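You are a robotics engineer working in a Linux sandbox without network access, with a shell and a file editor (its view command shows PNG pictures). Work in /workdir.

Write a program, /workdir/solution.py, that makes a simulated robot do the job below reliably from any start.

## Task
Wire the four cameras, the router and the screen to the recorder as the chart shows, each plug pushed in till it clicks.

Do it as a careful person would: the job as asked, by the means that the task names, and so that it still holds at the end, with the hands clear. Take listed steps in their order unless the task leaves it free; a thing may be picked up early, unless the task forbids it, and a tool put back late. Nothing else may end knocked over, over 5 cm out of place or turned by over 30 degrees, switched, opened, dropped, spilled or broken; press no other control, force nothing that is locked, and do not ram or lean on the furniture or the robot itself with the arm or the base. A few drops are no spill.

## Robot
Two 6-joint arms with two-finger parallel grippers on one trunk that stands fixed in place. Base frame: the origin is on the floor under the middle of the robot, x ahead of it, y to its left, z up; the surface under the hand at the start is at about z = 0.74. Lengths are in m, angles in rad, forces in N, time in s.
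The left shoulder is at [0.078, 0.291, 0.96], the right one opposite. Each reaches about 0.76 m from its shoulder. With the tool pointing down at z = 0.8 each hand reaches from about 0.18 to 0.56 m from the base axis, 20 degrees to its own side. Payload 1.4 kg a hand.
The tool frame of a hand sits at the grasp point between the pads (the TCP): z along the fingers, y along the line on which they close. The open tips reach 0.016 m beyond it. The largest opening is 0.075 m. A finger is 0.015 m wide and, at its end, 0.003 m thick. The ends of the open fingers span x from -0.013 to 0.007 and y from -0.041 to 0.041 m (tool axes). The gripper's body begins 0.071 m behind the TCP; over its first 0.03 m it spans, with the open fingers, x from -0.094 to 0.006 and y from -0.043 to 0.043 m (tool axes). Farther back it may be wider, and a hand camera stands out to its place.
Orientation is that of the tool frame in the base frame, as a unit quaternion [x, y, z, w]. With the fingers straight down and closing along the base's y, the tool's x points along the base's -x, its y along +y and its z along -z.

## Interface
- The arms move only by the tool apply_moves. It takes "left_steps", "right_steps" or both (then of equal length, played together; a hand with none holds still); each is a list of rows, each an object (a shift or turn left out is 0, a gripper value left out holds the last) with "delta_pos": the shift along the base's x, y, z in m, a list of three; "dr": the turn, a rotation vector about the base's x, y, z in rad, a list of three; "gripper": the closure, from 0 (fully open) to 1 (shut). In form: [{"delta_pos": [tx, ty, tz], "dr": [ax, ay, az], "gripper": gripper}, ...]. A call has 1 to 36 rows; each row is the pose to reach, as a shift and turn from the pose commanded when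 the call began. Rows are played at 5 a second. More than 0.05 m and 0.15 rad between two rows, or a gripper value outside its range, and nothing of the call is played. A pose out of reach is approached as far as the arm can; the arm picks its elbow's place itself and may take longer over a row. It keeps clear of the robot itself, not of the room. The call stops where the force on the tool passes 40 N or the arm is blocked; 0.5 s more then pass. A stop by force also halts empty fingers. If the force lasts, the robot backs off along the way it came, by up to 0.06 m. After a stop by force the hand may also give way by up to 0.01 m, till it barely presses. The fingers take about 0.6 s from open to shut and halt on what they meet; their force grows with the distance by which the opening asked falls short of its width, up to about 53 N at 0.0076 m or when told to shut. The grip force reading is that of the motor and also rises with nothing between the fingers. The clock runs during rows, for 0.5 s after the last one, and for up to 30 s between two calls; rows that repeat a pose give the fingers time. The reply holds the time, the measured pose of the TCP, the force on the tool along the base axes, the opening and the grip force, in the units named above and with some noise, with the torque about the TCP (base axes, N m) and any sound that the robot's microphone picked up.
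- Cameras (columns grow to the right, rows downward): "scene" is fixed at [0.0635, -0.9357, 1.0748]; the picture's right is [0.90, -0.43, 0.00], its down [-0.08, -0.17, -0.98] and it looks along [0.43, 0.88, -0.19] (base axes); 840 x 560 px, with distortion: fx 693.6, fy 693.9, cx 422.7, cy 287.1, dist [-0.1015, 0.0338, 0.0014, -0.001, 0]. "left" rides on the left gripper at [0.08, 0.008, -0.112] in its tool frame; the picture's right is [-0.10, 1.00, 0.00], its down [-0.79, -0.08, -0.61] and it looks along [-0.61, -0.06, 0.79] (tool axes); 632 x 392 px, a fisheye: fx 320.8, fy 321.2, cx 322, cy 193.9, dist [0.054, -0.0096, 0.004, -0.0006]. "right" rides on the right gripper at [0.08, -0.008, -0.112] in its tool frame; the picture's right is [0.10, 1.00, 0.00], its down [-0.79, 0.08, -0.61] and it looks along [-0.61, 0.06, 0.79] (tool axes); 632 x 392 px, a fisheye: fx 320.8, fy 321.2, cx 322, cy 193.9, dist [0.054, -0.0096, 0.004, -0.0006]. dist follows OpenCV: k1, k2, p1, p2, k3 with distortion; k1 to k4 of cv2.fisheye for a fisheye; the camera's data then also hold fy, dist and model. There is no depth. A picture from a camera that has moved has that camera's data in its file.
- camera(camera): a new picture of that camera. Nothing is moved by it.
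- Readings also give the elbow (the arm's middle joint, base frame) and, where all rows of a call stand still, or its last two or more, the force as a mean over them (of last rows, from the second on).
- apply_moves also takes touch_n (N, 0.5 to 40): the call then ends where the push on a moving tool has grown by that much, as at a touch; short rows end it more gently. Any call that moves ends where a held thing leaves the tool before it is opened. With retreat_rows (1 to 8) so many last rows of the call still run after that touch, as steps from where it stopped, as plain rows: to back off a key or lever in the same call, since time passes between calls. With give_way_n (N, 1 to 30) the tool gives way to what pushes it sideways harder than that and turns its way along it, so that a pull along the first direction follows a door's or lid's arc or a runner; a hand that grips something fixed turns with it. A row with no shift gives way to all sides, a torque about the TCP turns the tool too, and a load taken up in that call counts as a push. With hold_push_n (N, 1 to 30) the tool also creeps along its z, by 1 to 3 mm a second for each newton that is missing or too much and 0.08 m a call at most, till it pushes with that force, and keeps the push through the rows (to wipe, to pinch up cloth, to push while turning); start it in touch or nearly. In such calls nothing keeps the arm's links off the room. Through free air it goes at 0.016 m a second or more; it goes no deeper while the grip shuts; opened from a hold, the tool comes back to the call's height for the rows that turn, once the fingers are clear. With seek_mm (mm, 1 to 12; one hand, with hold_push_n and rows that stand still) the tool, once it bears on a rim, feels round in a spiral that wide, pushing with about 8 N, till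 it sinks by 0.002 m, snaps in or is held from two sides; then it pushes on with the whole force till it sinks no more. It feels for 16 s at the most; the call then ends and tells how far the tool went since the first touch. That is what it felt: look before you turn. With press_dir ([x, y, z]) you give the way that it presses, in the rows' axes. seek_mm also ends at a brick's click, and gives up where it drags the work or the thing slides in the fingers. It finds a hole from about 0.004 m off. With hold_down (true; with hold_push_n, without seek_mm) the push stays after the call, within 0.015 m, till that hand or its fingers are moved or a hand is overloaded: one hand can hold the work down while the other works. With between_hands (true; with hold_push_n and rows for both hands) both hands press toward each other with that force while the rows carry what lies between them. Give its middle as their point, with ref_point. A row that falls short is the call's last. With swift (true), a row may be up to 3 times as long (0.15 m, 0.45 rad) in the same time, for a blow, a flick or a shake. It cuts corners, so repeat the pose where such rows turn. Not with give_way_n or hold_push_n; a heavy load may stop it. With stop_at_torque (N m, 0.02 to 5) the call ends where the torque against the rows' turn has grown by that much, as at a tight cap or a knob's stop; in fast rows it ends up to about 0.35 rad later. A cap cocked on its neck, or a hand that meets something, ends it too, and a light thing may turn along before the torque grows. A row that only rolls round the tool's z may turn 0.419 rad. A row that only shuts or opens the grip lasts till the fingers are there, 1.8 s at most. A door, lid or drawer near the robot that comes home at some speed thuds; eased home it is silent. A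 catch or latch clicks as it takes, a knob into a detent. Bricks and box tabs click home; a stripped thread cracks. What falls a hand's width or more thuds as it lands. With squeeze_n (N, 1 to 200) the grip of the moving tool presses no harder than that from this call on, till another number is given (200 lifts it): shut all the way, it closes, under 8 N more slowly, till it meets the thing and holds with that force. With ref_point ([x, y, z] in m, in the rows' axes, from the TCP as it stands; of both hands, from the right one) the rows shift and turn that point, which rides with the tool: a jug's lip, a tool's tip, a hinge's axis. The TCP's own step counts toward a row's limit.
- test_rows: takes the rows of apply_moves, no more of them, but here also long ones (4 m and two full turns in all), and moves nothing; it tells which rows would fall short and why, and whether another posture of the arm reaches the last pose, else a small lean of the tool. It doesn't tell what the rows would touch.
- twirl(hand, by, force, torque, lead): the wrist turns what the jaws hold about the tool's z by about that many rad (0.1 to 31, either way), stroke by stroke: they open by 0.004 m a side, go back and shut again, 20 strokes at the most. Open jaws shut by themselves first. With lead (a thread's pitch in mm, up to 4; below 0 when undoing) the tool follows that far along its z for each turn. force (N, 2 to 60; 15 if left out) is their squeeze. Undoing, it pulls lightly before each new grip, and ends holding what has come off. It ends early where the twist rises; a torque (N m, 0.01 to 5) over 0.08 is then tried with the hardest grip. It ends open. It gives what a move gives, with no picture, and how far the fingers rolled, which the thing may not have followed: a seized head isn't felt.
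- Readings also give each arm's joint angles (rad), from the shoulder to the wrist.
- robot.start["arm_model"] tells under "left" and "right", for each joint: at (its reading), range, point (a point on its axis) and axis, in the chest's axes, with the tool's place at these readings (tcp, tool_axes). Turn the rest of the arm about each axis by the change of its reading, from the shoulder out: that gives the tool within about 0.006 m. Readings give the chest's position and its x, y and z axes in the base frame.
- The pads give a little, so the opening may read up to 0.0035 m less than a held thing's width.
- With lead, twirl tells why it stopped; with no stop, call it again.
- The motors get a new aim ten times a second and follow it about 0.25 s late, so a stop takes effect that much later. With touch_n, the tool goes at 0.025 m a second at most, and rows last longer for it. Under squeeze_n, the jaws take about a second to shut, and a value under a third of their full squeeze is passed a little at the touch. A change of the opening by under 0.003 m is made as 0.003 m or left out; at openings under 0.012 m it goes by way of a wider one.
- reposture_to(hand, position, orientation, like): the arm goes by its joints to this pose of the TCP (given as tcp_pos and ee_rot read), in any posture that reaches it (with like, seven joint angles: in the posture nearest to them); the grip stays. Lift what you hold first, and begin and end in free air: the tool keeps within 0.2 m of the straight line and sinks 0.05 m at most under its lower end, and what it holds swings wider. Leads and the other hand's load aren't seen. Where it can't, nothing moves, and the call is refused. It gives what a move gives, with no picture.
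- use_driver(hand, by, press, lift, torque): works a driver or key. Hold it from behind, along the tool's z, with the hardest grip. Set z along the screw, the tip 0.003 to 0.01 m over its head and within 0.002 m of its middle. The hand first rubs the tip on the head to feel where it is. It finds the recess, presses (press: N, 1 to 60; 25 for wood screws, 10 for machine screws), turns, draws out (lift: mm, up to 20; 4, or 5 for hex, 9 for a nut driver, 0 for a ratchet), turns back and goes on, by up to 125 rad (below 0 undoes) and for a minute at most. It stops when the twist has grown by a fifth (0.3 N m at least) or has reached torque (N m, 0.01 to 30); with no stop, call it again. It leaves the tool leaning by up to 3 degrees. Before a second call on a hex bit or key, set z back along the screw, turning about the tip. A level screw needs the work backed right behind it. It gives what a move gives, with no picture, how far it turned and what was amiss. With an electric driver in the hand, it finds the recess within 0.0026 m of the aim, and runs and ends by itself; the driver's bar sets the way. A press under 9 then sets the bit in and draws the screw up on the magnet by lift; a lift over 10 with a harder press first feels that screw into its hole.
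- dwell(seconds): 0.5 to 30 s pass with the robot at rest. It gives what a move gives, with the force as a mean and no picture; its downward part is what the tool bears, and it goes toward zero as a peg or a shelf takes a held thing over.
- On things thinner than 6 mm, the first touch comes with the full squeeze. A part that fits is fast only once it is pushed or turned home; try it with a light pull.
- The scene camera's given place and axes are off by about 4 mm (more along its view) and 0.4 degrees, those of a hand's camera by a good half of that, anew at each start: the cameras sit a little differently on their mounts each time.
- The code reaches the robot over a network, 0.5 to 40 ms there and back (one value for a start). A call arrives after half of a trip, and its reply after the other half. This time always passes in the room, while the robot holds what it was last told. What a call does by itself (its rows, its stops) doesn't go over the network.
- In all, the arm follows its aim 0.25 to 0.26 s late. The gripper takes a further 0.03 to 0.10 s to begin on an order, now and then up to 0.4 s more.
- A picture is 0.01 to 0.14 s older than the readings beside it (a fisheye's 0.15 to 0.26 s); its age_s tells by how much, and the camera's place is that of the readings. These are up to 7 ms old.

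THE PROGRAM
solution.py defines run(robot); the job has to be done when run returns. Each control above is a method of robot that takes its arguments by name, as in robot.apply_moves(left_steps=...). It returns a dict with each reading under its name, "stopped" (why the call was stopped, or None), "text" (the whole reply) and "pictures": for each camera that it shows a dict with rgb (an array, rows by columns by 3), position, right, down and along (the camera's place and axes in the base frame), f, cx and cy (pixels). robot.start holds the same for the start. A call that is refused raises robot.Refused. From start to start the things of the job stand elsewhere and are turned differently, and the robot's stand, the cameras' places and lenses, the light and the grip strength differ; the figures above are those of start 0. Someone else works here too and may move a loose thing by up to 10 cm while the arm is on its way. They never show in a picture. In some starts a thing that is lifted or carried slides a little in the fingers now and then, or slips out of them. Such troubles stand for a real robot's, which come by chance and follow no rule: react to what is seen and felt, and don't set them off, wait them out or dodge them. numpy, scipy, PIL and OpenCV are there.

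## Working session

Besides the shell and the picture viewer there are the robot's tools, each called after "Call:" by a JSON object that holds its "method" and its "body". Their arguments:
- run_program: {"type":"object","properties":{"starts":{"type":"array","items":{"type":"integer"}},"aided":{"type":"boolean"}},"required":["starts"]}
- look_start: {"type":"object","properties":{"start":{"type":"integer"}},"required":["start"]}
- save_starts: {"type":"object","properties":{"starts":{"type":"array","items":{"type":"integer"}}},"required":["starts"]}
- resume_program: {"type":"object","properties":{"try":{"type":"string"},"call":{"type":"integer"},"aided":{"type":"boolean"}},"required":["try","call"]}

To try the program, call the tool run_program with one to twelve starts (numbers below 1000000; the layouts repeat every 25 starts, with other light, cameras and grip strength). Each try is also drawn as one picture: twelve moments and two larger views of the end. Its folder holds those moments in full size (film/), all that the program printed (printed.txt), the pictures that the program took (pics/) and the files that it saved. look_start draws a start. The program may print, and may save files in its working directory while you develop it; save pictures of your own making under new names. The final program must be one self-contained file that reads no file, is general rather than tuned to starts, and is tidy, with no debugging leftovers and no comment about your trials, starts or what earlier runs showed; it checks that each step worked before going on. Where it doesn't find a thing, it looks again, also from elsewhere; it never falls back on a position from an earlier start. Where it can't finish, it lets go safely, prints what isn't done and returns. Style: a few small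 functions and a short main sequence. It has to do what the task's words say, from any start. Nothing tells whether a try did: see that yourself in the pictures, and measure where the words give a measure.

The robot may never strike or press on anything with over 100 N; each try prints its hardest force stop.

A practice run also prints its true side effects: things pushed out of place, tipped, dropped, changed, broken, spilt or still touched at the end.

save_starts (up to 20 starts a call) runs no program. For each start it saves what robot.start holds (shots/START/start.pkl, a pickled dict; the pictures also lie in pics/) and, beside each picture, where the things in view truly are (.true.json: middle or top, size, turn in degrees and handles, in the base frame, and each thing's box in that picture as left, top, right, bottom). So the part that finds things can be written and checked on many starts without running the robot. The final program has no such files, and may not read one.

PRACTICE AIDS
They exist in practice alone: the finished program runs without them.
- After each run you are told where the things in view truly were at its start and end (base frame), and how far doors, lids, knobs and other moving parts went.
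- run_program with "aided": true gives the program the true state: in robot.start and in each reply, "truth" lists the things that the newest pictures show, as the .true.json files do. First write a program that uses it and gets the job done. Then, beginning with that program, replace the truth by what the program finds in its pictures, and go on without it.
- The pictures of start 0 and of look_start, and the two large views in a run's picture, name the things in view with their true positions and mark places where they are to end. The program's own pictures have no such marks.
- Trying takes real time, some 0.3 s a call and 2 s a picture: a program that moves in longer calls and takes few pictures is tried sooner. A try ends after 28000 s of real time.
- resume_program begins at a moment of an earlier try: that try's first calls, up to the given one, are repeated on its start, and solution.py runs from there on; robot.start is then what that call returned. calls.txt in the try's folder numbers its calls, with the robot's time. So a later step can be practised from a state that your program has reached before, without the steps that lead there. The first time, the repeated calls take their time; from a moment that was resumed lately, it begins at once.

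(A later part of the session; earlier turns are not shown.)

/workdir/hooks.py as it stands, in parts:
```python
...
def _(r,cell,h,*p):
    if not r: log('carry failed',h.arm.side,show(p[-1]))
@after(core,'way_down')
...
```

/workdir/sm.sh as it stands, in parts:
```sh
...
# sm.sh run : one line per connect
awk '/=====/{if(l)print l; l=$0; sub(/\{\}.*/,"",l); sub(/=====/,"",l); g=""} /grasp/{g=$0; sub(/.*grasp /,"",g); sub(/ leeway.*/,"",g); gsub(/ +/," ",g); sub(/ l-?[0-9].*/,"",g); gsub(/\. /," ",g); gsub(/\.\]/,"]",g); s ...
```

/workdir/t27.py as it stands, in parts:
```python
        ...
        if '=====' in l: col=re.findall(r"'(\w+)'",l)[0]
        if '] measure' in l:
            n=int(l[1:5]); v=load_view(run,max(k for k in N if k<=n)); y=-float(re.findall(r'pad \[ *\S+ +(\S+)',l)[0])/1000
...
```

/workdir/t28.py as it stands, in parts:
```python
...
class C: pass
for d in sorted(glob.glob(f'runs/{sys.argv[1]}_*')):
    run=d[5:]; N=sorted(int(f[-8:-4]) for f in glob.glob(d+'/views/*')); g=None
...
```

View /workdir/tmp/a.png

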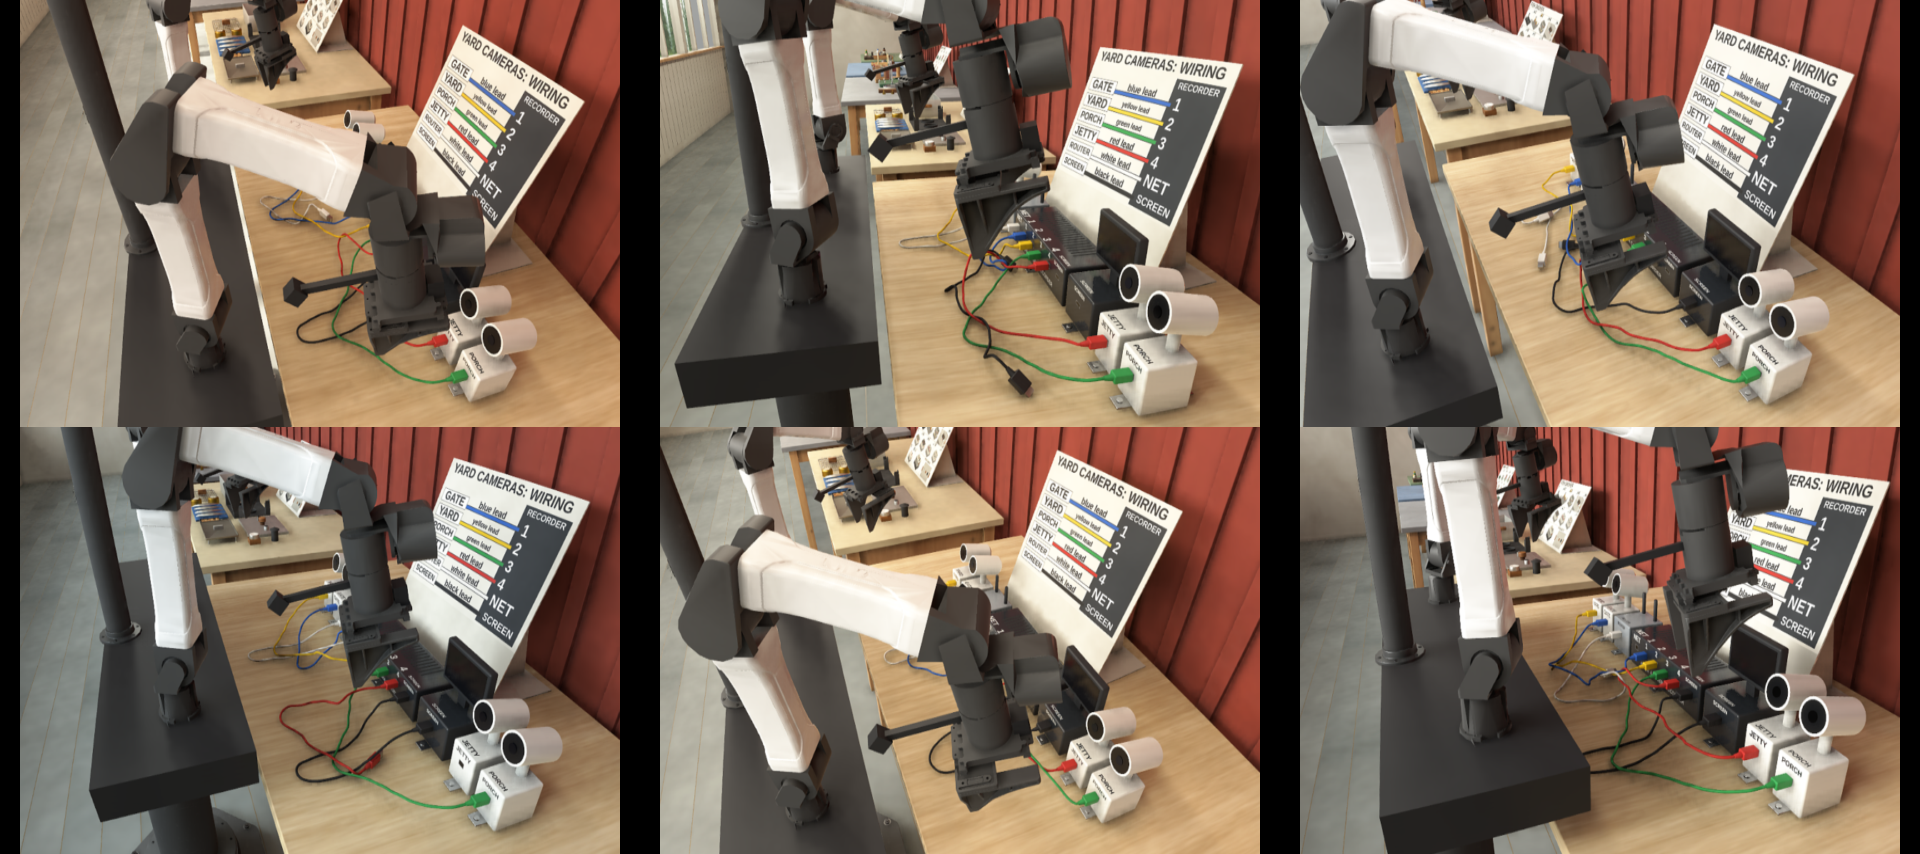

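```bash
cd /workdir && cat > fl.py <<'E'
# fl.py run : one line per failed direct grip
import sys,glob,re
for d in sorted(glob.glob(f'runs/{sys.argv[1]}_*')):
    g=ref=sh=''; ms=[]
    for l in open(d+'/out.txt'):
        t=re.sub(r' +',' ',l[14:].strip()).replace('[ ','[')
        if '=====' in l: col,so=re.findall(r"'(\w+)'",l)[:2]
        elif '] grasp' in l: g=t; n=int(l[1:5]); ref=''; ms=[]
        elif '] refined' in l: v=re.findall(r'-?\d+\.\d*',t); ref='z%s p%s f%s'%(v[2],v[4],v[6])
        elif '] shut' in l: v=re.findall(r'-?\d+\.\d*',t); sh='w%.1f h%s'%(float(v[0])*1000,v[4])
        elif '] measure' in l: v=re.findall(r'-?\d+\.\d*',t); ms.append('m%s:q%s p%s a%s h%s'%(l[1:5].strip(),v[0],v[5],v[7],v[9]))
        elif '] felt' in l: ms.append(t)
        elif '] enter' in l or '] press' in l: ms.append(t[:7])
        elif 'carry failed' in l: ms.append('cf')
        elif 'FAILED' in l: print(d[14:],n,so,re.findall(r'at (.*?) q',g)[0].replace('.',''),'hz'+g.split()[-1],ref,sh,*ms)
E
python3 fl.py 018
```

```text
26 418 4 [-173 39] -5 hz4.3 z8.5 p9.2 f0.66 w14.9 h11.3 m428:q0.69 p-0.5 a0.7 h9.2
26 477 JETTY [-90 41] 64 hz8.0 z5.8 p-0.6 f0.53 w14.9 h7.9 m489:q0.62 p2.4 a2.2 h7.3
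27 351 3 [-247 -66] 90 hz0.0 z6.9 p1. f0.75 w14.8 h6.7 m361:q0.72 p0.4 a-1.5 h6.3
27 603 4 [-132 91] -87 hz7.0 z6.3 p0.5 f0.69 w14.4 h12.9 m614:q0.76 p1.5 a-4.9 h11.4
27 626 4 [-135 -7] -59 hz4.0 z6. p0.7 f0.68 w14.8 h11.6 m639:q0.70 p2.2 a0.1 h7.3
27 929 1 [-86 104] -124 hz0.3 z9.3 p-6.4 f0.48 w12.0 h1.5
27 953 1 [-76 80] -130 hz0.3 z8.4 p9.2 f0.48 w12.0 h5.2
27 984 1 [-140 12] -131 hz0.0 z12.7 p20.4 f0.66 w15.2 h-3.5 m996:q0.39 p-0.4 a0.1 h-2. felt 0.9 m1014:q0.48 p-7.1 a-2.7 h-7.6 felt -2.3 enter F m1036:q0.51 p-10. a-0.8 h-8.8 felt -0.7 enter F
27 1066 1 [-78 52] -15 hz0.0 z10.1 p-0.4 f0.32 w12.0 h1.3
29 184 PORCH [-217 -55] 104 hz0.0 z6.4 p0.2 f0.94 w15.1 h1.1 m194:q0.68 p-9.9 a2. h2.6
35 433 JETTY [-173 124] -41 hz3.6 z7.1 p0.5 f0.78 w14.8 h5.5 m444:q0.70 p-0.4 a-0.2 h5.
35 516 NET [-114 74] -59 hz2.1 z7.1 p1.4 f0.73 w15.2 h3.7 m529:q0.67 p-5.6 a9.8 h-1.
35 541 NET [-87 135] -27 hz0.0 z8.7 p-9.3 f0.50 w15.2 h-0.9 m553:q0.57 p7.5 a-2.7 h-7.4 felt -5.5 m569:q0.55 p8.1 a2.7 h-8.3 felt -0.0 m585:q0.57 p8.5 a2.8 h-8.2 felt 0.1
35 636 NET [-58 133] -80 hz0.0 z1.2 p2.9 f0.30 w12.2 h1.2
35 810 NET [-75 154] -63 hz0.0 z11. p2.2 f0.53 w12.2 h-2.7
35 843 NET [-109 119] -65 hz0.6 z11.7 p8. f0.58 w12.2 h-3.7
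35 868 NET [-87 131] -74 hz0.0 z3.7 p4.1 f0.64 w12.2 h3.9
35 893 NET [-111 130] -61 hz0.0 z10.8 p5.2 f0.64 w12.2 h-2.5
35 918 NET [-84 128] -77 hz0.0 z5.3 p2.6 f0.51 w12.2 h2.4
36 453 2 [-108 -21] 57 hz11.1 z8.5 p-2. f0.50 w15.0 h1.1 m465:q0.62 p1.2 a-0.4 h-1.8 felt 12.4 m479:q0.57 p-1. a-12.8 h2.5
36 1004 MONITOR [-94 -165] 6 hz0.3 z6.9 p5.3 f0.48 w19.0 h-0.1 m1014:q0.59 p10.2 a1.8 h-1.8 felt -4.6 m1032:q0.60 p26. a6.1 h2.7
41 429 ROUTER [-122 28] -108 hz9.2 z4.8 p-0.8 f0.42 w14.7 h4.5 cf m440:q0.35 p-9.7 a9.8 h6.1
41 512 NET [-216 198] -104 hz0.0 z12. p4.2 f0.59 w18.9 h-3.4 m522:q0.33 p6.9 a-0. h-5.4
41 707 SCREEN [-109 5] 64 hz9.6 z8.4 p3.3 f0.53 w18.5 h2.7 m718:q0.48 p8.9 a-4. h-2.5 felt 36.0 m732:q0.33 p-1. a-35.9 h15.3
41 763 SCREEN [-76 -11] 45 hz5.7 z7.1 p-6.1 f0.37 w19.2 h2. m774:q0.62 p7.3 a3.5 h-4. felt 35.8 m788:q0.48 p7.7 a-31.5 h5.3
41 1044 ROUTER [-112 167] -38 hz0.0 z8.6 p-2.9 f0.45 w18.7 h0.9 m1056:q0.42 p-4. a-1.8 h-4.2 felt -3.9
45 151 1 [-289 57] -89 hz0.0 z7.6 p1.7 f0.66 w14.8 h8.7 m162:q0.70 p0.4 a-1.4 h4.7
45 393 JETTY [-149 20] 6 hz0.2 z8.4 p-3.2 f0.61 w12.2 h-2.1
45 420 JETTY [-108 20] 67 hz2.1 z6.3 p4.1 f0.53 w12.2 h0.9
45 464 JETTY [-169 -4] -17 hz0.0 z5.2 p3.8 f0.50 w12.2 h2.4
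45 488 JETTY [-145 -15] 12 hz0.0 z7.9 p-7.2 f0.40 w12.2 h0.4
45 557 YARD [-120 -15] 9 hz3.0 z6.9 p0.6 f0.57 w14.8 h6.6 cf cf m567:q0.57 p0.2 a-0.7 h5.4
45 850 JETTY [-153 -66] -11 hz0.0 z7.1 p-3. f0.53 w12.2 h3.3
45 880 JETTY [-93 -233] 28 hz0.0 z4.2 p4.9 f0.54 w12.2 h3.7
45 907 JETTY [-89 -148] 18 hz0.0 z7.8 p-8.5 f0.39 w12.2 h0.7
45 939 JETTY [-159 -95] 31 hz0.0 z7.6 p-9.2 f0.39 w12.2 h0.9
45 965 JETTY [-87 -148] 11 hz0.0 z0.2 p12.9 f0.33 w12.2 h1.1
45 997 JETTY [-154 -323] -11 hz0.0 z8.4 p1.2 f0.36 w12.2 h2.2
47 24 ROUTER [-51 65] -74 hz0.0 z5.9 p-3.5 f0.88 w15.2 h4. m36:q0.50 p-1.1 a-0.3 h3.1 felt -3.6 m52:q0.34 p-1.6 a3.1 h1.6
47 563 YARD [-199 35] -9 hz0.0 z8.8 p2.2 f0.84 w15.2 h0. m575:q0.65 p0. a0.6 h0.1 felt 1.6 enter F m600:q0.60 p-0.1 a-0.8 h0.2 felt -1.1 enter F m623:q0.61 p-0.2 a0.3 h-0.2 felt 0.8 enter T press F
47 661 YARD [-106 349] -4 hz0.0 z8.4 p16.7 f0.77 w15.2 h-1.7 m672:q0.49 p10.1 a0.8 h-1.3
47 916 ROUTER [-135 328] 30 hz0.0 z9.3 p0.9 f0.39 w12.1 h-0.3
49 161 1 [-259 131] -94 hz0.0 z5.9 p-0.9 f0.72 w14.8 h9.6 m172:q0.67 p2.2 a-0.8 h9.8
49 275 3 [-237 -119] 87 hz0.0 z4.4 p-1. f0.57 w14.8 h10.9 m286:q0.64 p-0.2 a-0.8 h10.2
49 540 JETTY [-131 101] -30 hz0.5 z7.5 p12.9 f0.57 w15.1 h-1.1 m550:q0.58 p9.5 a-0.3 h-1.1
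49 565 JETTY [-99 109] 42 hz2.5 z12.4 p-6.5 f0.56 w15.6 h-5.3 m577:q0.47 p-0.4 a-0.8 h-3.6 cf m585:q0.57 p-1.9 a-0.8 h-3.7 cf m592:q0.62 p-1. a-0.7 h-3.5 cf
49 627 JETTY [-159 -66] 151 hz2.0 z7.7 p12.5 f0.53 w15.1 h5.4 m637:q0.57 p11.3 a-3.3 h-0.9
49 766 NET [-135 -10] 101 hz11.0 z6.8 p2.1 f0.43 w14.8 h2.1 m777:q0.54 p1.9 a-4.3 h0.1 felt 9.1 enter F m802:q0.69 p-1. a-13.3 h2.6
```

```bash
cd /workdir && cat dbg.py tv.py; python3 tv.py 018_start45 393 395 464 488 850 880 882 907 939
```

```text
import sys,glob,cv2,numpy as np
# dbg.py run first last [pattern] [height]
def rows(files,H=260,W=1700):
    out=[];cur=[];w=0
    for f in files:
        im=cv2.imread(f) if isinstance(f,str) else f; im=cv2.resize(im,(im.shape[1]*H//im.shape[0],H),interpolation=cv2.INTER_AREA if H<im.shape[0] else cv2.INTER_CUBIC)
        if w+im.shape[1]>W and cur: out.append(np.hstack(cur)); cur=[];w=0
        cur.append(im); w+=im.shape[1]
    out.append(np.hstack(cur)); W=max(o.shape[1] for o in out)
    cv2.imwrite('/workdir/tmp/a.png',np.vstack([cv2.copyMakeBorder(o,0,0,0,W-o.shape[1],0) for o in out]))
if __name__=='__main__':
    a=sys.argv; pat=a[4] if len(a)>4 else ''
    fs=[f for f in sorted(glob.glob(f'/workdir/runs/{a[1]}/dbg/*')) if int(a[2])<=int(f.split('/')[-1][:4])<=int(a[3]) and any(p in f.split('/')[-1] for p in pat.split(','))]
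    print(len(fs)); rows(fs[:40],int(a[5]) if len(a)>5 else 260)
# tv.py run n... : hand views (nearest at or before n), upright, small
from dev import *
from dbg import rows
import glob
run=sys.argv[1]; ns=sorted(int(f[-8:-4]) for f in glob.glob(f'runs/{run}/views/*')); ims=[]
want=[]
for a in sys.argv[2:]:
    if '-' in a: lo,hi=map(int,a.split('-')); want+=[k for k in ns if lo<=k<=hi]
    else: want.append(max(k for k in ns if k<=int(a)))
for n in want:
    v=load_view(run,n); im=overlay(v,[]); cv2.putText(im,f'{n} {v.side[0]}',(3,24),0,.9,(0,255,0),2); ims.append(im[60:] if 0 else im)
rows(ims,210 if len(ims)>12 else 260 if len(ims)>6 else 350)
```

View /workdir/tmp/a.png

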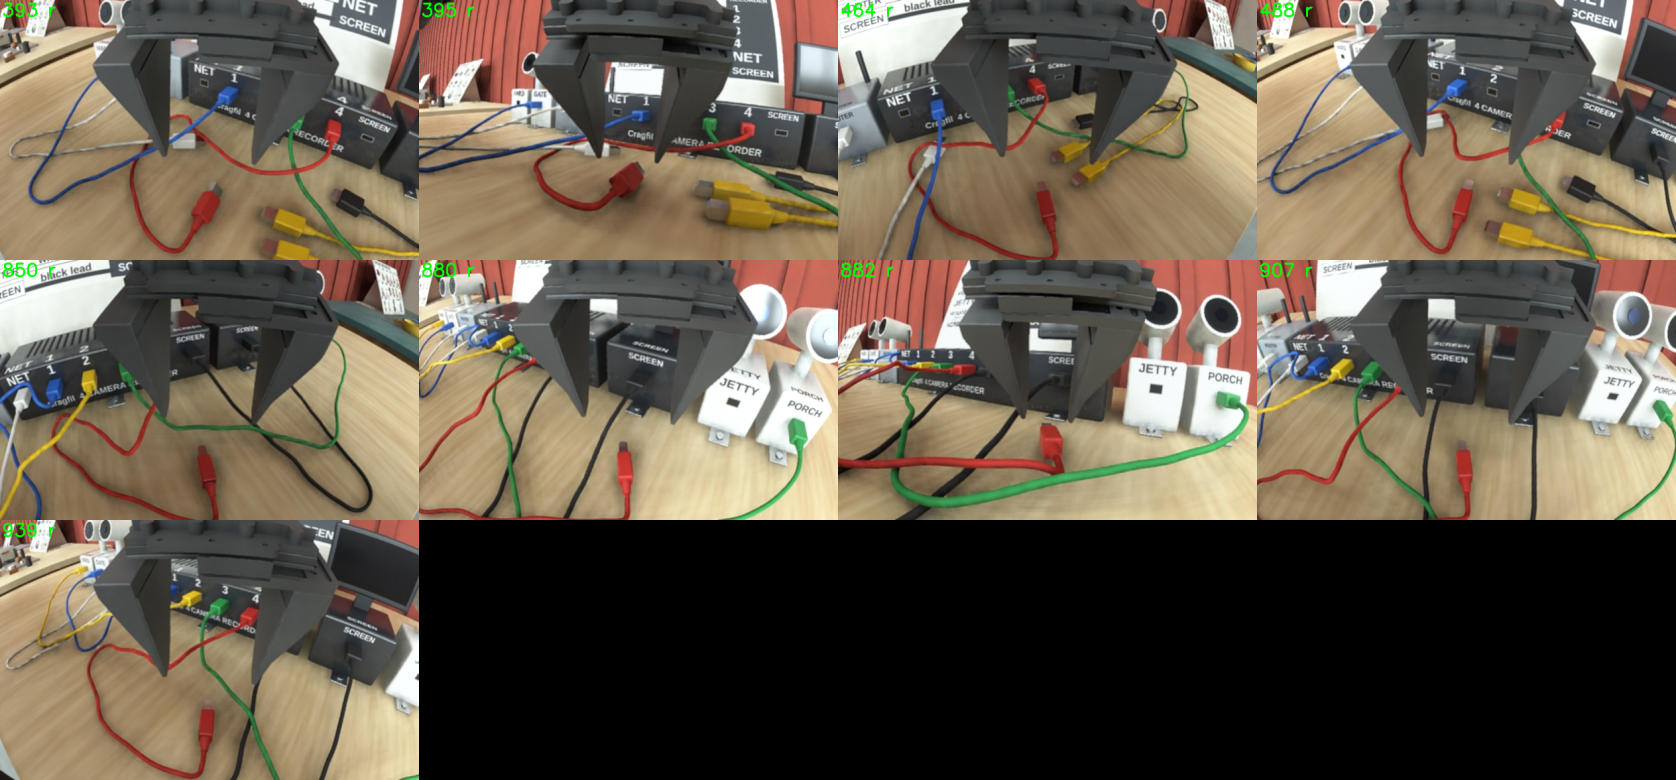

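```bash
cd /workdir && cp -r src src_018 && wc -l src/*.py && cat src/10_geometry.py src/20_view.py src/30_model.py
```

```text
  124 src/10_geometry.py
  164 src/20_view.py
  153 src/30_model.py
  242 src/40_plugs.py
  122 src/45_held.py
  265 src/50_arm.py
  376 src/60_pick.py
  146 src/70_insert.py
   88 src/80_main.py
 1680 total
"""Wire four cameras, a router and a screen to a recorder.

Everything is planned in the bench frame: its origin lies on the table under the middle of the
recorder's front, x points into the devices, y to the left and z up.  Each arm learns where it
truly is in that frame from the labels and sockets that its hand camera sees.
"""
from collections import Counter
from dataclasses import dataclass, replace
from functools import cached_property, lru_cache
from itertools import combinations, product

import cv2
import numpy as np
from scipy.ndimage import maximum_filter1d
from scipy.spatial import cKDTree
from scipy.spatial.transform import Rotation

# The chart: the colour of each lead, and the two sockets that it joins.  MONITOR is the screen's own socket.
CHART = {"white": ("ROUTER", "NET"), "black": ("MONITOR", "SCREEN"), "blue": ("GATE", "1"),
         "red": ("4", "JETTY"), "yellow": ("2", "YARD"), "green": ("PORCH", "3")}

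# The row of devices: y of each socket, all at one height in the plane x = 0.
SOCKET_Y = {"YARD": .3650, "GATE": .2899, "ROUTER": .2019, "NET": .1150, "1": .0690, "2": .0230,
            "3": -.0229, "4": -.0689, "SCREEN": -.1149, "MONITOR": -.2077, "JETTY": -.3094, "PORCH": -.3842}
SOCKET_Z = .045
WIDE_OPEN = .075


# ---------------------------------------------------------------- geometry

def turn(vector):
    return cv2.Rodrigues(np.asarray(vector, float))[0]


def turn_vector(matrix):
    return Rotation.from_matrix(matrix).as_rotvec()


def unit(v):
    return v / (np.linalg.norm(v, axis=-1, keepdims=True) + 1e-12)


def wrap(angle):
    return (angle + np.pi) % (2 * np.pi) - np.pi


def excess(value, limit):
    return np.maximum(0, value - limit)


def flat(spots, z):
    """Points at this height, from x and y given as complex numbers."""
    return np.stack([spots.real, spots.imag, np.full(np.shape(spots), z)], axis=-1)


class Pose:
    """A rigid placement: position p and rotation matrix R."""

    def __init__(self, p=(0, 0, 0), R=np.eye(3)):
        self.p, self.R = np.array(p, float), R

    def __mul__(self, other):
        return Pose(self.p + self.R @ other.p, self.R @ other.R)

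    def __call__(self, points):
        return np.asarray(points) @ self.R.T + self.p

    def inverse(self):
        return Pose(-self.p @ self.R, self.R.T)

    def shifted(self, x=0., y=0., z=0.):
        return Pose(self.p + (x, y, z), self.R)

    def nudged(self, step):
        """This pose after a shift and a turn (six numbers) in its own axes."""
        return self * Pose(step[:3], turn(step[3:]))

    def step_to(self, other):
        between = self.inverse() * other
        return np.r_[between.p, turn_vector(between.R)]

    @property
    def spot(self):
        return complex(*self.p[:2])

    @property
    def heading(self):
        return np.arctan2(self.R[1, 0], self.R[0, 0])


def level(p, yaw=0.):
    return Pose(p, turn([0, 0, yaw]))


def tool_pose(p, yaw, tilt):
    """The fingers point down, then swing forward by tilt; forward is the direction yaw."""
    return Pose(p, turn([0, 0, yaw]) @ turn([0, np.pi - tilt, 0]))


def tool_yaw(tool):
    return np.arctan2(-tool.R[0, 1], tool.R[1, 1])


def slopes(function, x, h=1e-5):
    """The value of a vector function and its Jacobian."""
    value = function(x)
    return value, np.stack([(function(x + h * e) - value) / h for e in np.eye(len(x))], axis=1)


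def robust_fit(misfit, x, information, rounds=6):
    """Minimise misfit (in standard deviations) with a Gaussian prior about zero; outliers fade."""
    for k in range(rounds):
        e, J = slopes(misfit, x)
        scale = max(2., 1.5 * np.median(abs(e))) if k < rounds - 2 else 2.
        w = 1 / (1 + (e / scale) ** 2)
        known = J.T @ (J * w[:, None]) + information
        x = x - np.linalg.solve(known, J.T @ (w * e) + information @ x)
    return x, np.linalg.inv(known)


def peak_offset(a, b, c):
    return (a - c) / (2 * (a - 2 * b + c) - 1e-9)


# ---------------------------------------------------------------- pictures

def finger_corners(side, opening):
    """Corners of a hull round one finger (side is 1 or -1), in the tool frame."""
    hull = np.array([(.006, 0, .016), (.006, .003, .016), (-.003, 0, .016), (-.003, .003, .016),
                     (.003, 0, -.071), (.003, .026, -.056), (.003, .026, -.068), (-.07, 0, -.071)])
    return (hull + (0, opening / 2, 0)) * (1, side, 1)


class View:
    """A picture of a hand camera with its lens and its place in the bench frame."""

    def __init__(self, picture, pose, mount, opening):
        self.rgb = picture["rgb"]
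        self.focal = np.array([picture["f"], picture["fy"]])
        self.centre = np.array([picture["cx"], picture["cy"]])
        self.lens = np.array(picture["dist"], float)
        self.pose, self.mount, self.opening = pose, mount, opening
        self.marks, self.likenesses, self.leads = [], {}, {}

    def pixels(self, points, pose=None):
        pose = pose or self.pose
        v = (np.asarray(points) - pose.p) @ pose.R
        r = np.hypot(v[..., 0], v[..., 1]) + 1e-12
        a = np.arctan2(r, v[..., 2])
        bent = a * np.polyval(np.r_[self.lens[::-1], 1], a * a)
        return v[..., :2] * (bent / r)[..., None] * self.focal + self.centre

    def rays(self, pixels):
        v = (np.asarray(pixels) - self.centre) / self.focal
        a = bent = np.linalg.norm(v, axis=-1, keepdims=True) + 1e-12
        for _ in range(4):
            a = bent / np.polyval(np.r_[self.lens[::-1], 1], a * a)
        return np.concatenate([v / bent * np.sin(a), np.cos(a)], axis=-1) @ self.pose.R.T

    def at_height(self, pixels, z):
        rays = self.rays(pixels)
        return self.pose.p + rays * (z - self.pose.p[2]) / np.minimum(rays[..., 2:], -1e-3)

    def shows_empty(self, socket):
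        return any(np.allclose(mark, (0, SOCKET_Y[socket], SOCKET_Z)) for mark in self.marks)

    @cached_property
    def grey(self):
        return cv2.cvtColor(self.rgb, cv2.COLOR_RGB2GRAY).astype(np.float32)

    @cached_property
    def smooth(self):
        return cv2.GaussianBlur(self.rgb.astype(np.float32), (0, 0), .7)

    @cached_property
    def shades(self):
        return np.log(self.smooth + 10)

    @cached_property
    def clear(self):
        """1 where the camera looks past its own gripper, else 0."""
        mask = np.ones(self.rgb.shape[:2], np.uint8)
        body = [(x, y, z) for x in (-.094, -.04, .006) for y in np.linspace(-.046, .046, 5) for z in (-.069, -.11)]
        for part in (finger_corners(1, self.opening), finger_corners(-1, self.opening), body):
            cv2.fillConvexPoly(mask, cv2.convexHull(self.pixels(part, self.mount).round().astype(np.int32)), 0)
        return cv2.erode(mask, np.ones((7, 7), np.uint8)).astype(np.float32)


def sample(image, pixels):
    """The image's values at these pixels; zero outside it."""
    where = np.asarray(pixels, np.float32)
    values = cv2.remap(image, where.reshape(len(where), -1, 2), None, cv2.INTER_LINEAR)
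    return values.reshape(where.shape[:-1] + image.shape[2:])


# ---------------------------------------------------------------- the fronts of the devices

# Print on the fronts: text, y and z of its middle, width and height (mm); light ink 1, dark ink -1.
PRINT = [("YARD", 365.6, 65.05, 40, 10.6, -1), ("GATE", 290.1, 65.1, 40, 10.6, -1),
         ("ROUTER", 201.8, 65, 40, 7, -1), ("NET", 114.8, 65.2, 33, 11.6, 1), ("1", 68.9, 65.1, 8.5, 11.6, 1),
         ("2", 23.5, 65.15, 8.5, 11.6, 1), ("3", -22.6, 64.75, 8.7, 11.6, 1), ("4", -69.1, 64.75, 9.3, 11.6, 1),
         ("SCREEN", -114.4, 65.1, 40, 7, 1), ("SCREEN", -207.35, 65, 40, 7, 1),
         ("JETTY", -309.15, 65, 40, 9, -1), ("PORCH", -384, 65.05, 40, 8, -1), ("4", 43.3, 15.9, 7, 8.7, 1),
         ("CAMERA", 9, 16.2, 54.5, 8.7, 1), ("RECORDER", -57.9, 16.1, 71, 8.7, 1)]
# The typeface: blank before, width of and blank after each letter, in thousandths of its size.
LETTERS = dict(A=(25, 672, 25), C=(41, 651, 30), D=(67, 613, 42), E=(67, 561, 39), G=(41, 681, 56),
               H=(67, 588, 67), J=(15, 475, 66), M=(67, 699, 67), N=(67, 588, 67), O=(41, 695, 42),
               P=(67, 566, 34), R=(67, 635, 20), S=(29, 599, 39), T=(11, 589, 11), U=(60, 601, 61),
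               Y=(17, 633, 17))
DOTS = 8  # dots per millimetre in the drawings of the marks


def draw_letter(letter):
    sheet = np.zeros((160, 160), np.uint8)
    cv2.putText(sheet, letter, (20, 110), cv2.FONT_HERSHEY_SIMPLEX, 3.4, 255, 15)
    if letter == "1":
        cv2.line(sheet, (38, 110), (76, 110), 255, 13)
    x, y, w, h = cv2.boundingRect(sheet)
    return sheet[y:y + h, x:x + w] / 255


def draw_word(text, width, height):
    ends = np.cumsum([LETTERS.get(letter, (40, 476, 40)) for letter in text]).reshape(-1, 3)[:, :2]
    ends = ((ends - ends.min()) / np.ptp(ends) * width * DOTS).round().astype(int)
    sheet = np.zeros((int(height * DOTS), ends.max()))
    for letter, (a, b) in zip(text, ends):
        sheet[:, a:b] = cv2.resize(draw_letter(letter), (b - a, len(sheet)), interpolation=cv2.INTER_AREA)
    return sheet


def draw_socket(name):
    width, height = (15.2, 5.8) if name in CHART["black"] else (13, 9.3)
    rim, hole = (-.3, -1) if name in ("YARD", "GATE", "ROUTER", "JETTY", "PORCH") else (.8, -.3)
    return np.pad(np.full((int(height * DOTS), int(width * DOTS)), float(hole)), 7, constant_values=rim)


def with_margin(sheet):
    spare = [int(np.ceil(n / DOTS / 2 + 2)) * 2 * DOTS - n for n in sheet.shape]
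    return np.pad(sheet, [(n // 2, n - n // 2) for n in spare]).astype(np.float32)


@lru_cache(None)
def front_marks():
    """Every label and socket, as its place in the bench frame and a drawing of it."""
    words = [((.0003, y / 1000, z / 1000), ink * draw_word(text, w, h)) for text, y, z, w, h, ink in PRINT]
    sockets = [((0, y, SOCKET_Z), draw_socket(name)) for name, y in SOCKET_Y.items()]
    return [(np.array(place), with_margin(sheet)) for place, sheet in words + sockets]


def match_mark(view, place, drawing, reach, grain):
    """Where on the front plane the view shows this mark, within reach (mm across and up), or None."""
    half = np.array(drawing.shape) / DOTS / 2000
    probe = view.pixels(place + [(0, 0, 0), (0, .001, 0), (0, 0, .001)])
    blur = np.linalg.norm(np.linalg.inv((probe[1:] - probe[0]).T), axis=1)
    if reach[0] < 20:
        area = [(0, a * half[1], b * half[0]) for a in np.linspace(-1, 1, 7) for b in (-1, 1)]
        if blur.max() > 2.6 or sample(view.clear, view.pixels(place + area)).min() < .5:
            return None
    blur = np.minimum(blur, 2) * DOTS * .9
    wanted = cv2.GaussianBlur(drawing, (0, 0), sigmaX=blur[0], sigmaY=blur[1], borderType=cv2.BORDER_REPLICATE)
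    wanted = cv2.resize(wanted, None, fx=1 / DOTS / grain, fy=1 / DOTS / grain, interpolation=cv2.INTER_AREA)
    spare = (np.array(reach) / grain).astype(int)
    y, z = np.meshgrid(*[((n - 1) / 2 - np.arange(n)) * grain / 1000 for n in wanted.shape[::-1] + 2 * spare])
    seen = sample(view.grey, view.pixels(place + np.dstack([0 * y, y, z])))
    score = cv2.matchTemplate(seen, wanted, cv2.TM_CCOEFF_NORMED)
    _, best, _, (i, j) = cv2.minMaxLoc(score)
    if best < .65 or not (0 < i < 2 * spare[0] and 0 < j < 2 * spare[1]):
        return None
    at = np.array([i + peak_offset(*score[j, i - 1:i + 2]), j + peak_offset(*score[j - 1:j + 2, i])])
    return place + np.r_[0, (spare - at) * grain / 1000]


def match_marks(view, reach, grain):
    """Marks that the view shows and that agree with one another: their places and their pixels."""
    pairs = [(place, match_mark(view, place, drawing, reach, grain)) for place, drawing in front_marks()]
    pairs = np.array([pair for pair in pairs if pair[1] is not None]).reshape(-1, 2, 3)
    if reach[0] > 5:
        a, b = (pairs[..., 1] + 1j * pairs[..., 2]).T
        agreed = np.zeros(len(a), bool)
        for i, j in combinations(range(len(a)), 2):
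            stretch = (b[i] - b[j]) / (a[i] - a[j])
            near = abs(b[i] + stretch * (a - a[i]) - b) < .005
            if abs(stretch - 1) < .2 and near.sum() > agreed.sum():
                agreed = near
        pairs = pairs[agreed]
    return pairs[:, 0], view.pixels(pairs[:, 1])


# ---------------------------------------------------------------- where an arm truly is

JOINTS = [0, 1, 3, 4, 5, 6]  # the readings that belong to moving joints


class ArmModel:
    """Kinematics of one arm and a running estimate of how the true arm departs from its readings."""

    OFFSET, BENCH, MOUNT, SAG, PLAY = slice(0, 6), slice(6, 12), slice(12, 18), 18, slice(19, 25)
    PLAY_SPREAD = np.array([.003, .002, .003, .004, .004, .004])
    WAIST = Pose((.08, 0, .65))  # where the stand bends under a push
    STAND_EDGE = .151, .854      # x and z of the stand's upper front edge
    # Balls round the hand (middle in the tool frame, radius) that the robot keeps off itself.
    BALLS = np.array([(.086, 0, -.124, .028), (0, .016, 0, .026), (0, -.016, 0, .026),
                      (-.013, .021, -.056, .04), (-.013, -.021, -.056, .04), (-.07, 0, -.08, .06)])

    def __init__(self, start, side):
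        model, picture = start["arm_model"][side], start["pictures"][side]
        chest = np.array(start["chest position"])
        self.rest = np.array(model["at"])[JOINTS]
        self.limits = np.array(model["range"])[JOINTS].T
        self.points = np.array(model["point"])[JOINTS] + chest
        self.axes = unit(np.array(model["axis"])[JOINTS])
        self.rest_tool = Pose(chest + model["tcp"], turn(turn_vector(np.array(model["tool_axes"]).T)))
        camera = np.array([picture[axis] for axis in ("right", "down", "along")]).T
        self.q = np.array(start[side + "_joint angles"])[JOINTS]
        self.given_mount = self.read_tool(self.q).inverse() * Pose(picture["position"], turn(turn_vector(camera)))
        self.sway = Pose()
        self.state = np.zeros(25)
        self.state[self.OFFSET] = 0, .004, .012, 0, 0, 0
        self.state[self.BENCH] = .5, -.05, .74, 0, 0, 0
        self.state[self.SAG] = .04
        spread = np.r_[.008, .008, .012, .06, .03, .06, .1, .15, .006, .003, .003, .04,
                       [.0015] * 3, [.003] * 3, .02, self.PLAY_SPREAD]
        self.doubt = np.diag(spread ** 2)

    def links(self, q):
        """How each link has moved from rest at these joint angles."""
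        moved, result = Pose(), []
        for point, axis, angle in zip(self.points, self.axes, q - self.rest):
            R = turn(axis * angle)
            moved = moved * Pose(point - R @ point, R)
            result.append(moved)
        return result

    def read_tool(self, q):
        """The tool in the base frame, as the robot itself reckons it."""
        return self.links(q)[-1] * self.rest_tool

    def bench(self, state=None):
        return self.sway.nudged((self.state if state is None else state)[self.BENCH])

    def mount(self, state=None):
        return self.given_mount.nudged((self.state if state is None else state)[self.MOUNT])

    def true_angles(self, q, state):
        angles = q + state[self.OFFSET] + state[self.PLAY]
        angles[1] += state[self.SAG] * (.26 * np.sin(q[1]) + .25 * np.sin(q[1] + q[2]) - .35)
        return angles

    def tool(self, q, state=None):
        """The true tool in the bench frame."""
        state = self.state if state is None else state
        return self.bench(state).inverse() * self.read_tool(self.true_angles(q, state))

    def camera(self, state=None):
        return self.tool(self.q, state) * self.mount(state)

    def solve(self, tool, q=None):
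        """Joint readings that put the true tool at this pose, or None."""
        goal = self.bench() * tool
        if q is None:
            out = goal.p - self.points[0]
            bearing = np.arctan2(out[1], out[0])
            q = np.array([bearing, .7, 1.5, .5, 1.57, wrap(bearing - tool_yaw(goal))])
            q[[0, 5]] *= self.axes[0, 2]
        for _ in range(25):
            links = self.links(self.true_angles(q, self.state))
            now = links[-1] * self.rest_tool
            miss = np.r_[goal.p - now.p, cv2.Rodrigues(goal.R @ now.R.T)[0].ravel()]
            if abs(miss).max() < 3e-5:
                return q
            axes = np.array([link.R @ axis for link, axis in zip(links, self.axes)])
            arms = now.p - np.array([link(point) for link, point in zip(links, self.points)])
            J = np.vstack([np.cross(axes, arms).T, axes.T])
            step = np.linalg.solve(J.T @ J + 1e-6 * np.eye(6), J.T @ miss)
            q = q + step * min(1, .4 / abs(step).max())
        return None

    def body_gap(self, q):
        """How far the hand is from the stand and from its own upper arm."""
        links = self.links(q)
        balls = (links[-1] * self.rest_tool)(self.BALLS[:, :3])
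        upper_arm = links[1](np.linspace(*self.points[1:3], 14))
        to_arm = np.linalg.norm(balls[:, None] - upper_arm, axis=2).min(axis=1) - .048
        to_stand = np.linalg.norm(np.maximum(balls[:, ::2] - self.STAND_EDGE, 0), axis=1)
        return (np.minimum(to_arm, to_stand) - self.BALLS[:, 3]).min()

    def leeway(self, q):
        """How far (rad) these angles are from a joint limit, a straight elbow and the robot's body."""
        if q is None:
            return -1.
        return min((q - self.limits[0]).min(), (self.limits[1] - q).min(), q[2] - .45, 10 * self.body_gap(q))

    def moved_to(self, q, lean):
        """Take new readings and the stand's backward lean; what was known of a joint's play fades as it turns."""
        self.sway = self.WAIST * Pose(R=turn([0, lean, 0])) * self.WAIST.inverse()
        keep = np.ones(25)
        keep[self.PLAY] = .97 * np.exp(-abs(q - self.q) / .1)
        self.q, self.state = q, self.state * keep
        self.doubt = self.doubt * np.outer(keep, keep)
        self.doubt[self.PLAY, self.PLAY] += np.diag(self.PLAY_SPREAD ** 2 * (1 - keep[self.PLAY] ** 2))

    def learn(self, view, first=None):
        """Place the view by the marks in it and improve the estimate; first holds rough matches, if any."""
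        expected = self.camera()
        _, H = slopes(lambda state: expected.step_to(self.camera(state)), self.state)
        spread = H @ self.doubt @ H.T
        prior, step = np.linalg.inv(spread), np.zeros(6)
        stages = [(None, None, 2.)] * (first is not None) + [((10, 10), .5, .5), ((2, 2), .25, .15)]
        for reach, grain, noise in stages:
            places, pixels = match_marks(view, reach, grain) if reach else first
            if len(places) < 2:
                view.pose = expected
                return
            step, left = robust_fit(lambda s: (view.pixels(places, expected.nudged(s)) - pixels).ravel() / noise,
                                    step, prior, 6 if reach else 12)
            view.pose = expected.nudged(step)
        marks = places[np.linalg.norm(view.pixels(places) - pixels, axis=1) < .7]
        if len(marks) < 2 or (len(marks) < 6 and step @ prior @ step > 40):
            view.pose = expected
            return
        gain = self.doubt @ H.T @ prior
        self.doubt = self.doubt - gain @ (spread - left) @ gain.T
        for _ in range(3):
            self.state = self.state + gain @ (step - expected.step_to(self.camera()))
        view.mount, view.marks = self.mount(), marks

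    def find_bench(self, view):
        """Search the whole view for the row of devices; tell whether it was found."""
        saved = self.state.copy(), self.doubt.copy()
        trials = []
        for distance in np.arange(.40, .63, .03):
            self.state[self.BENCH.start] = distance
            view.pose = self.camera()
            trials.append((match_marks(view, (220, 50), 1), distance))
        first, self.state[self.BENCH.start] = max(trials, key=lambda trial: len(trial[0][0]))
        self.learn(view, first)
        if len(view.marks) < 8:
            self.state, self.doubt = saved
        return len(view.marks) >= 8
```

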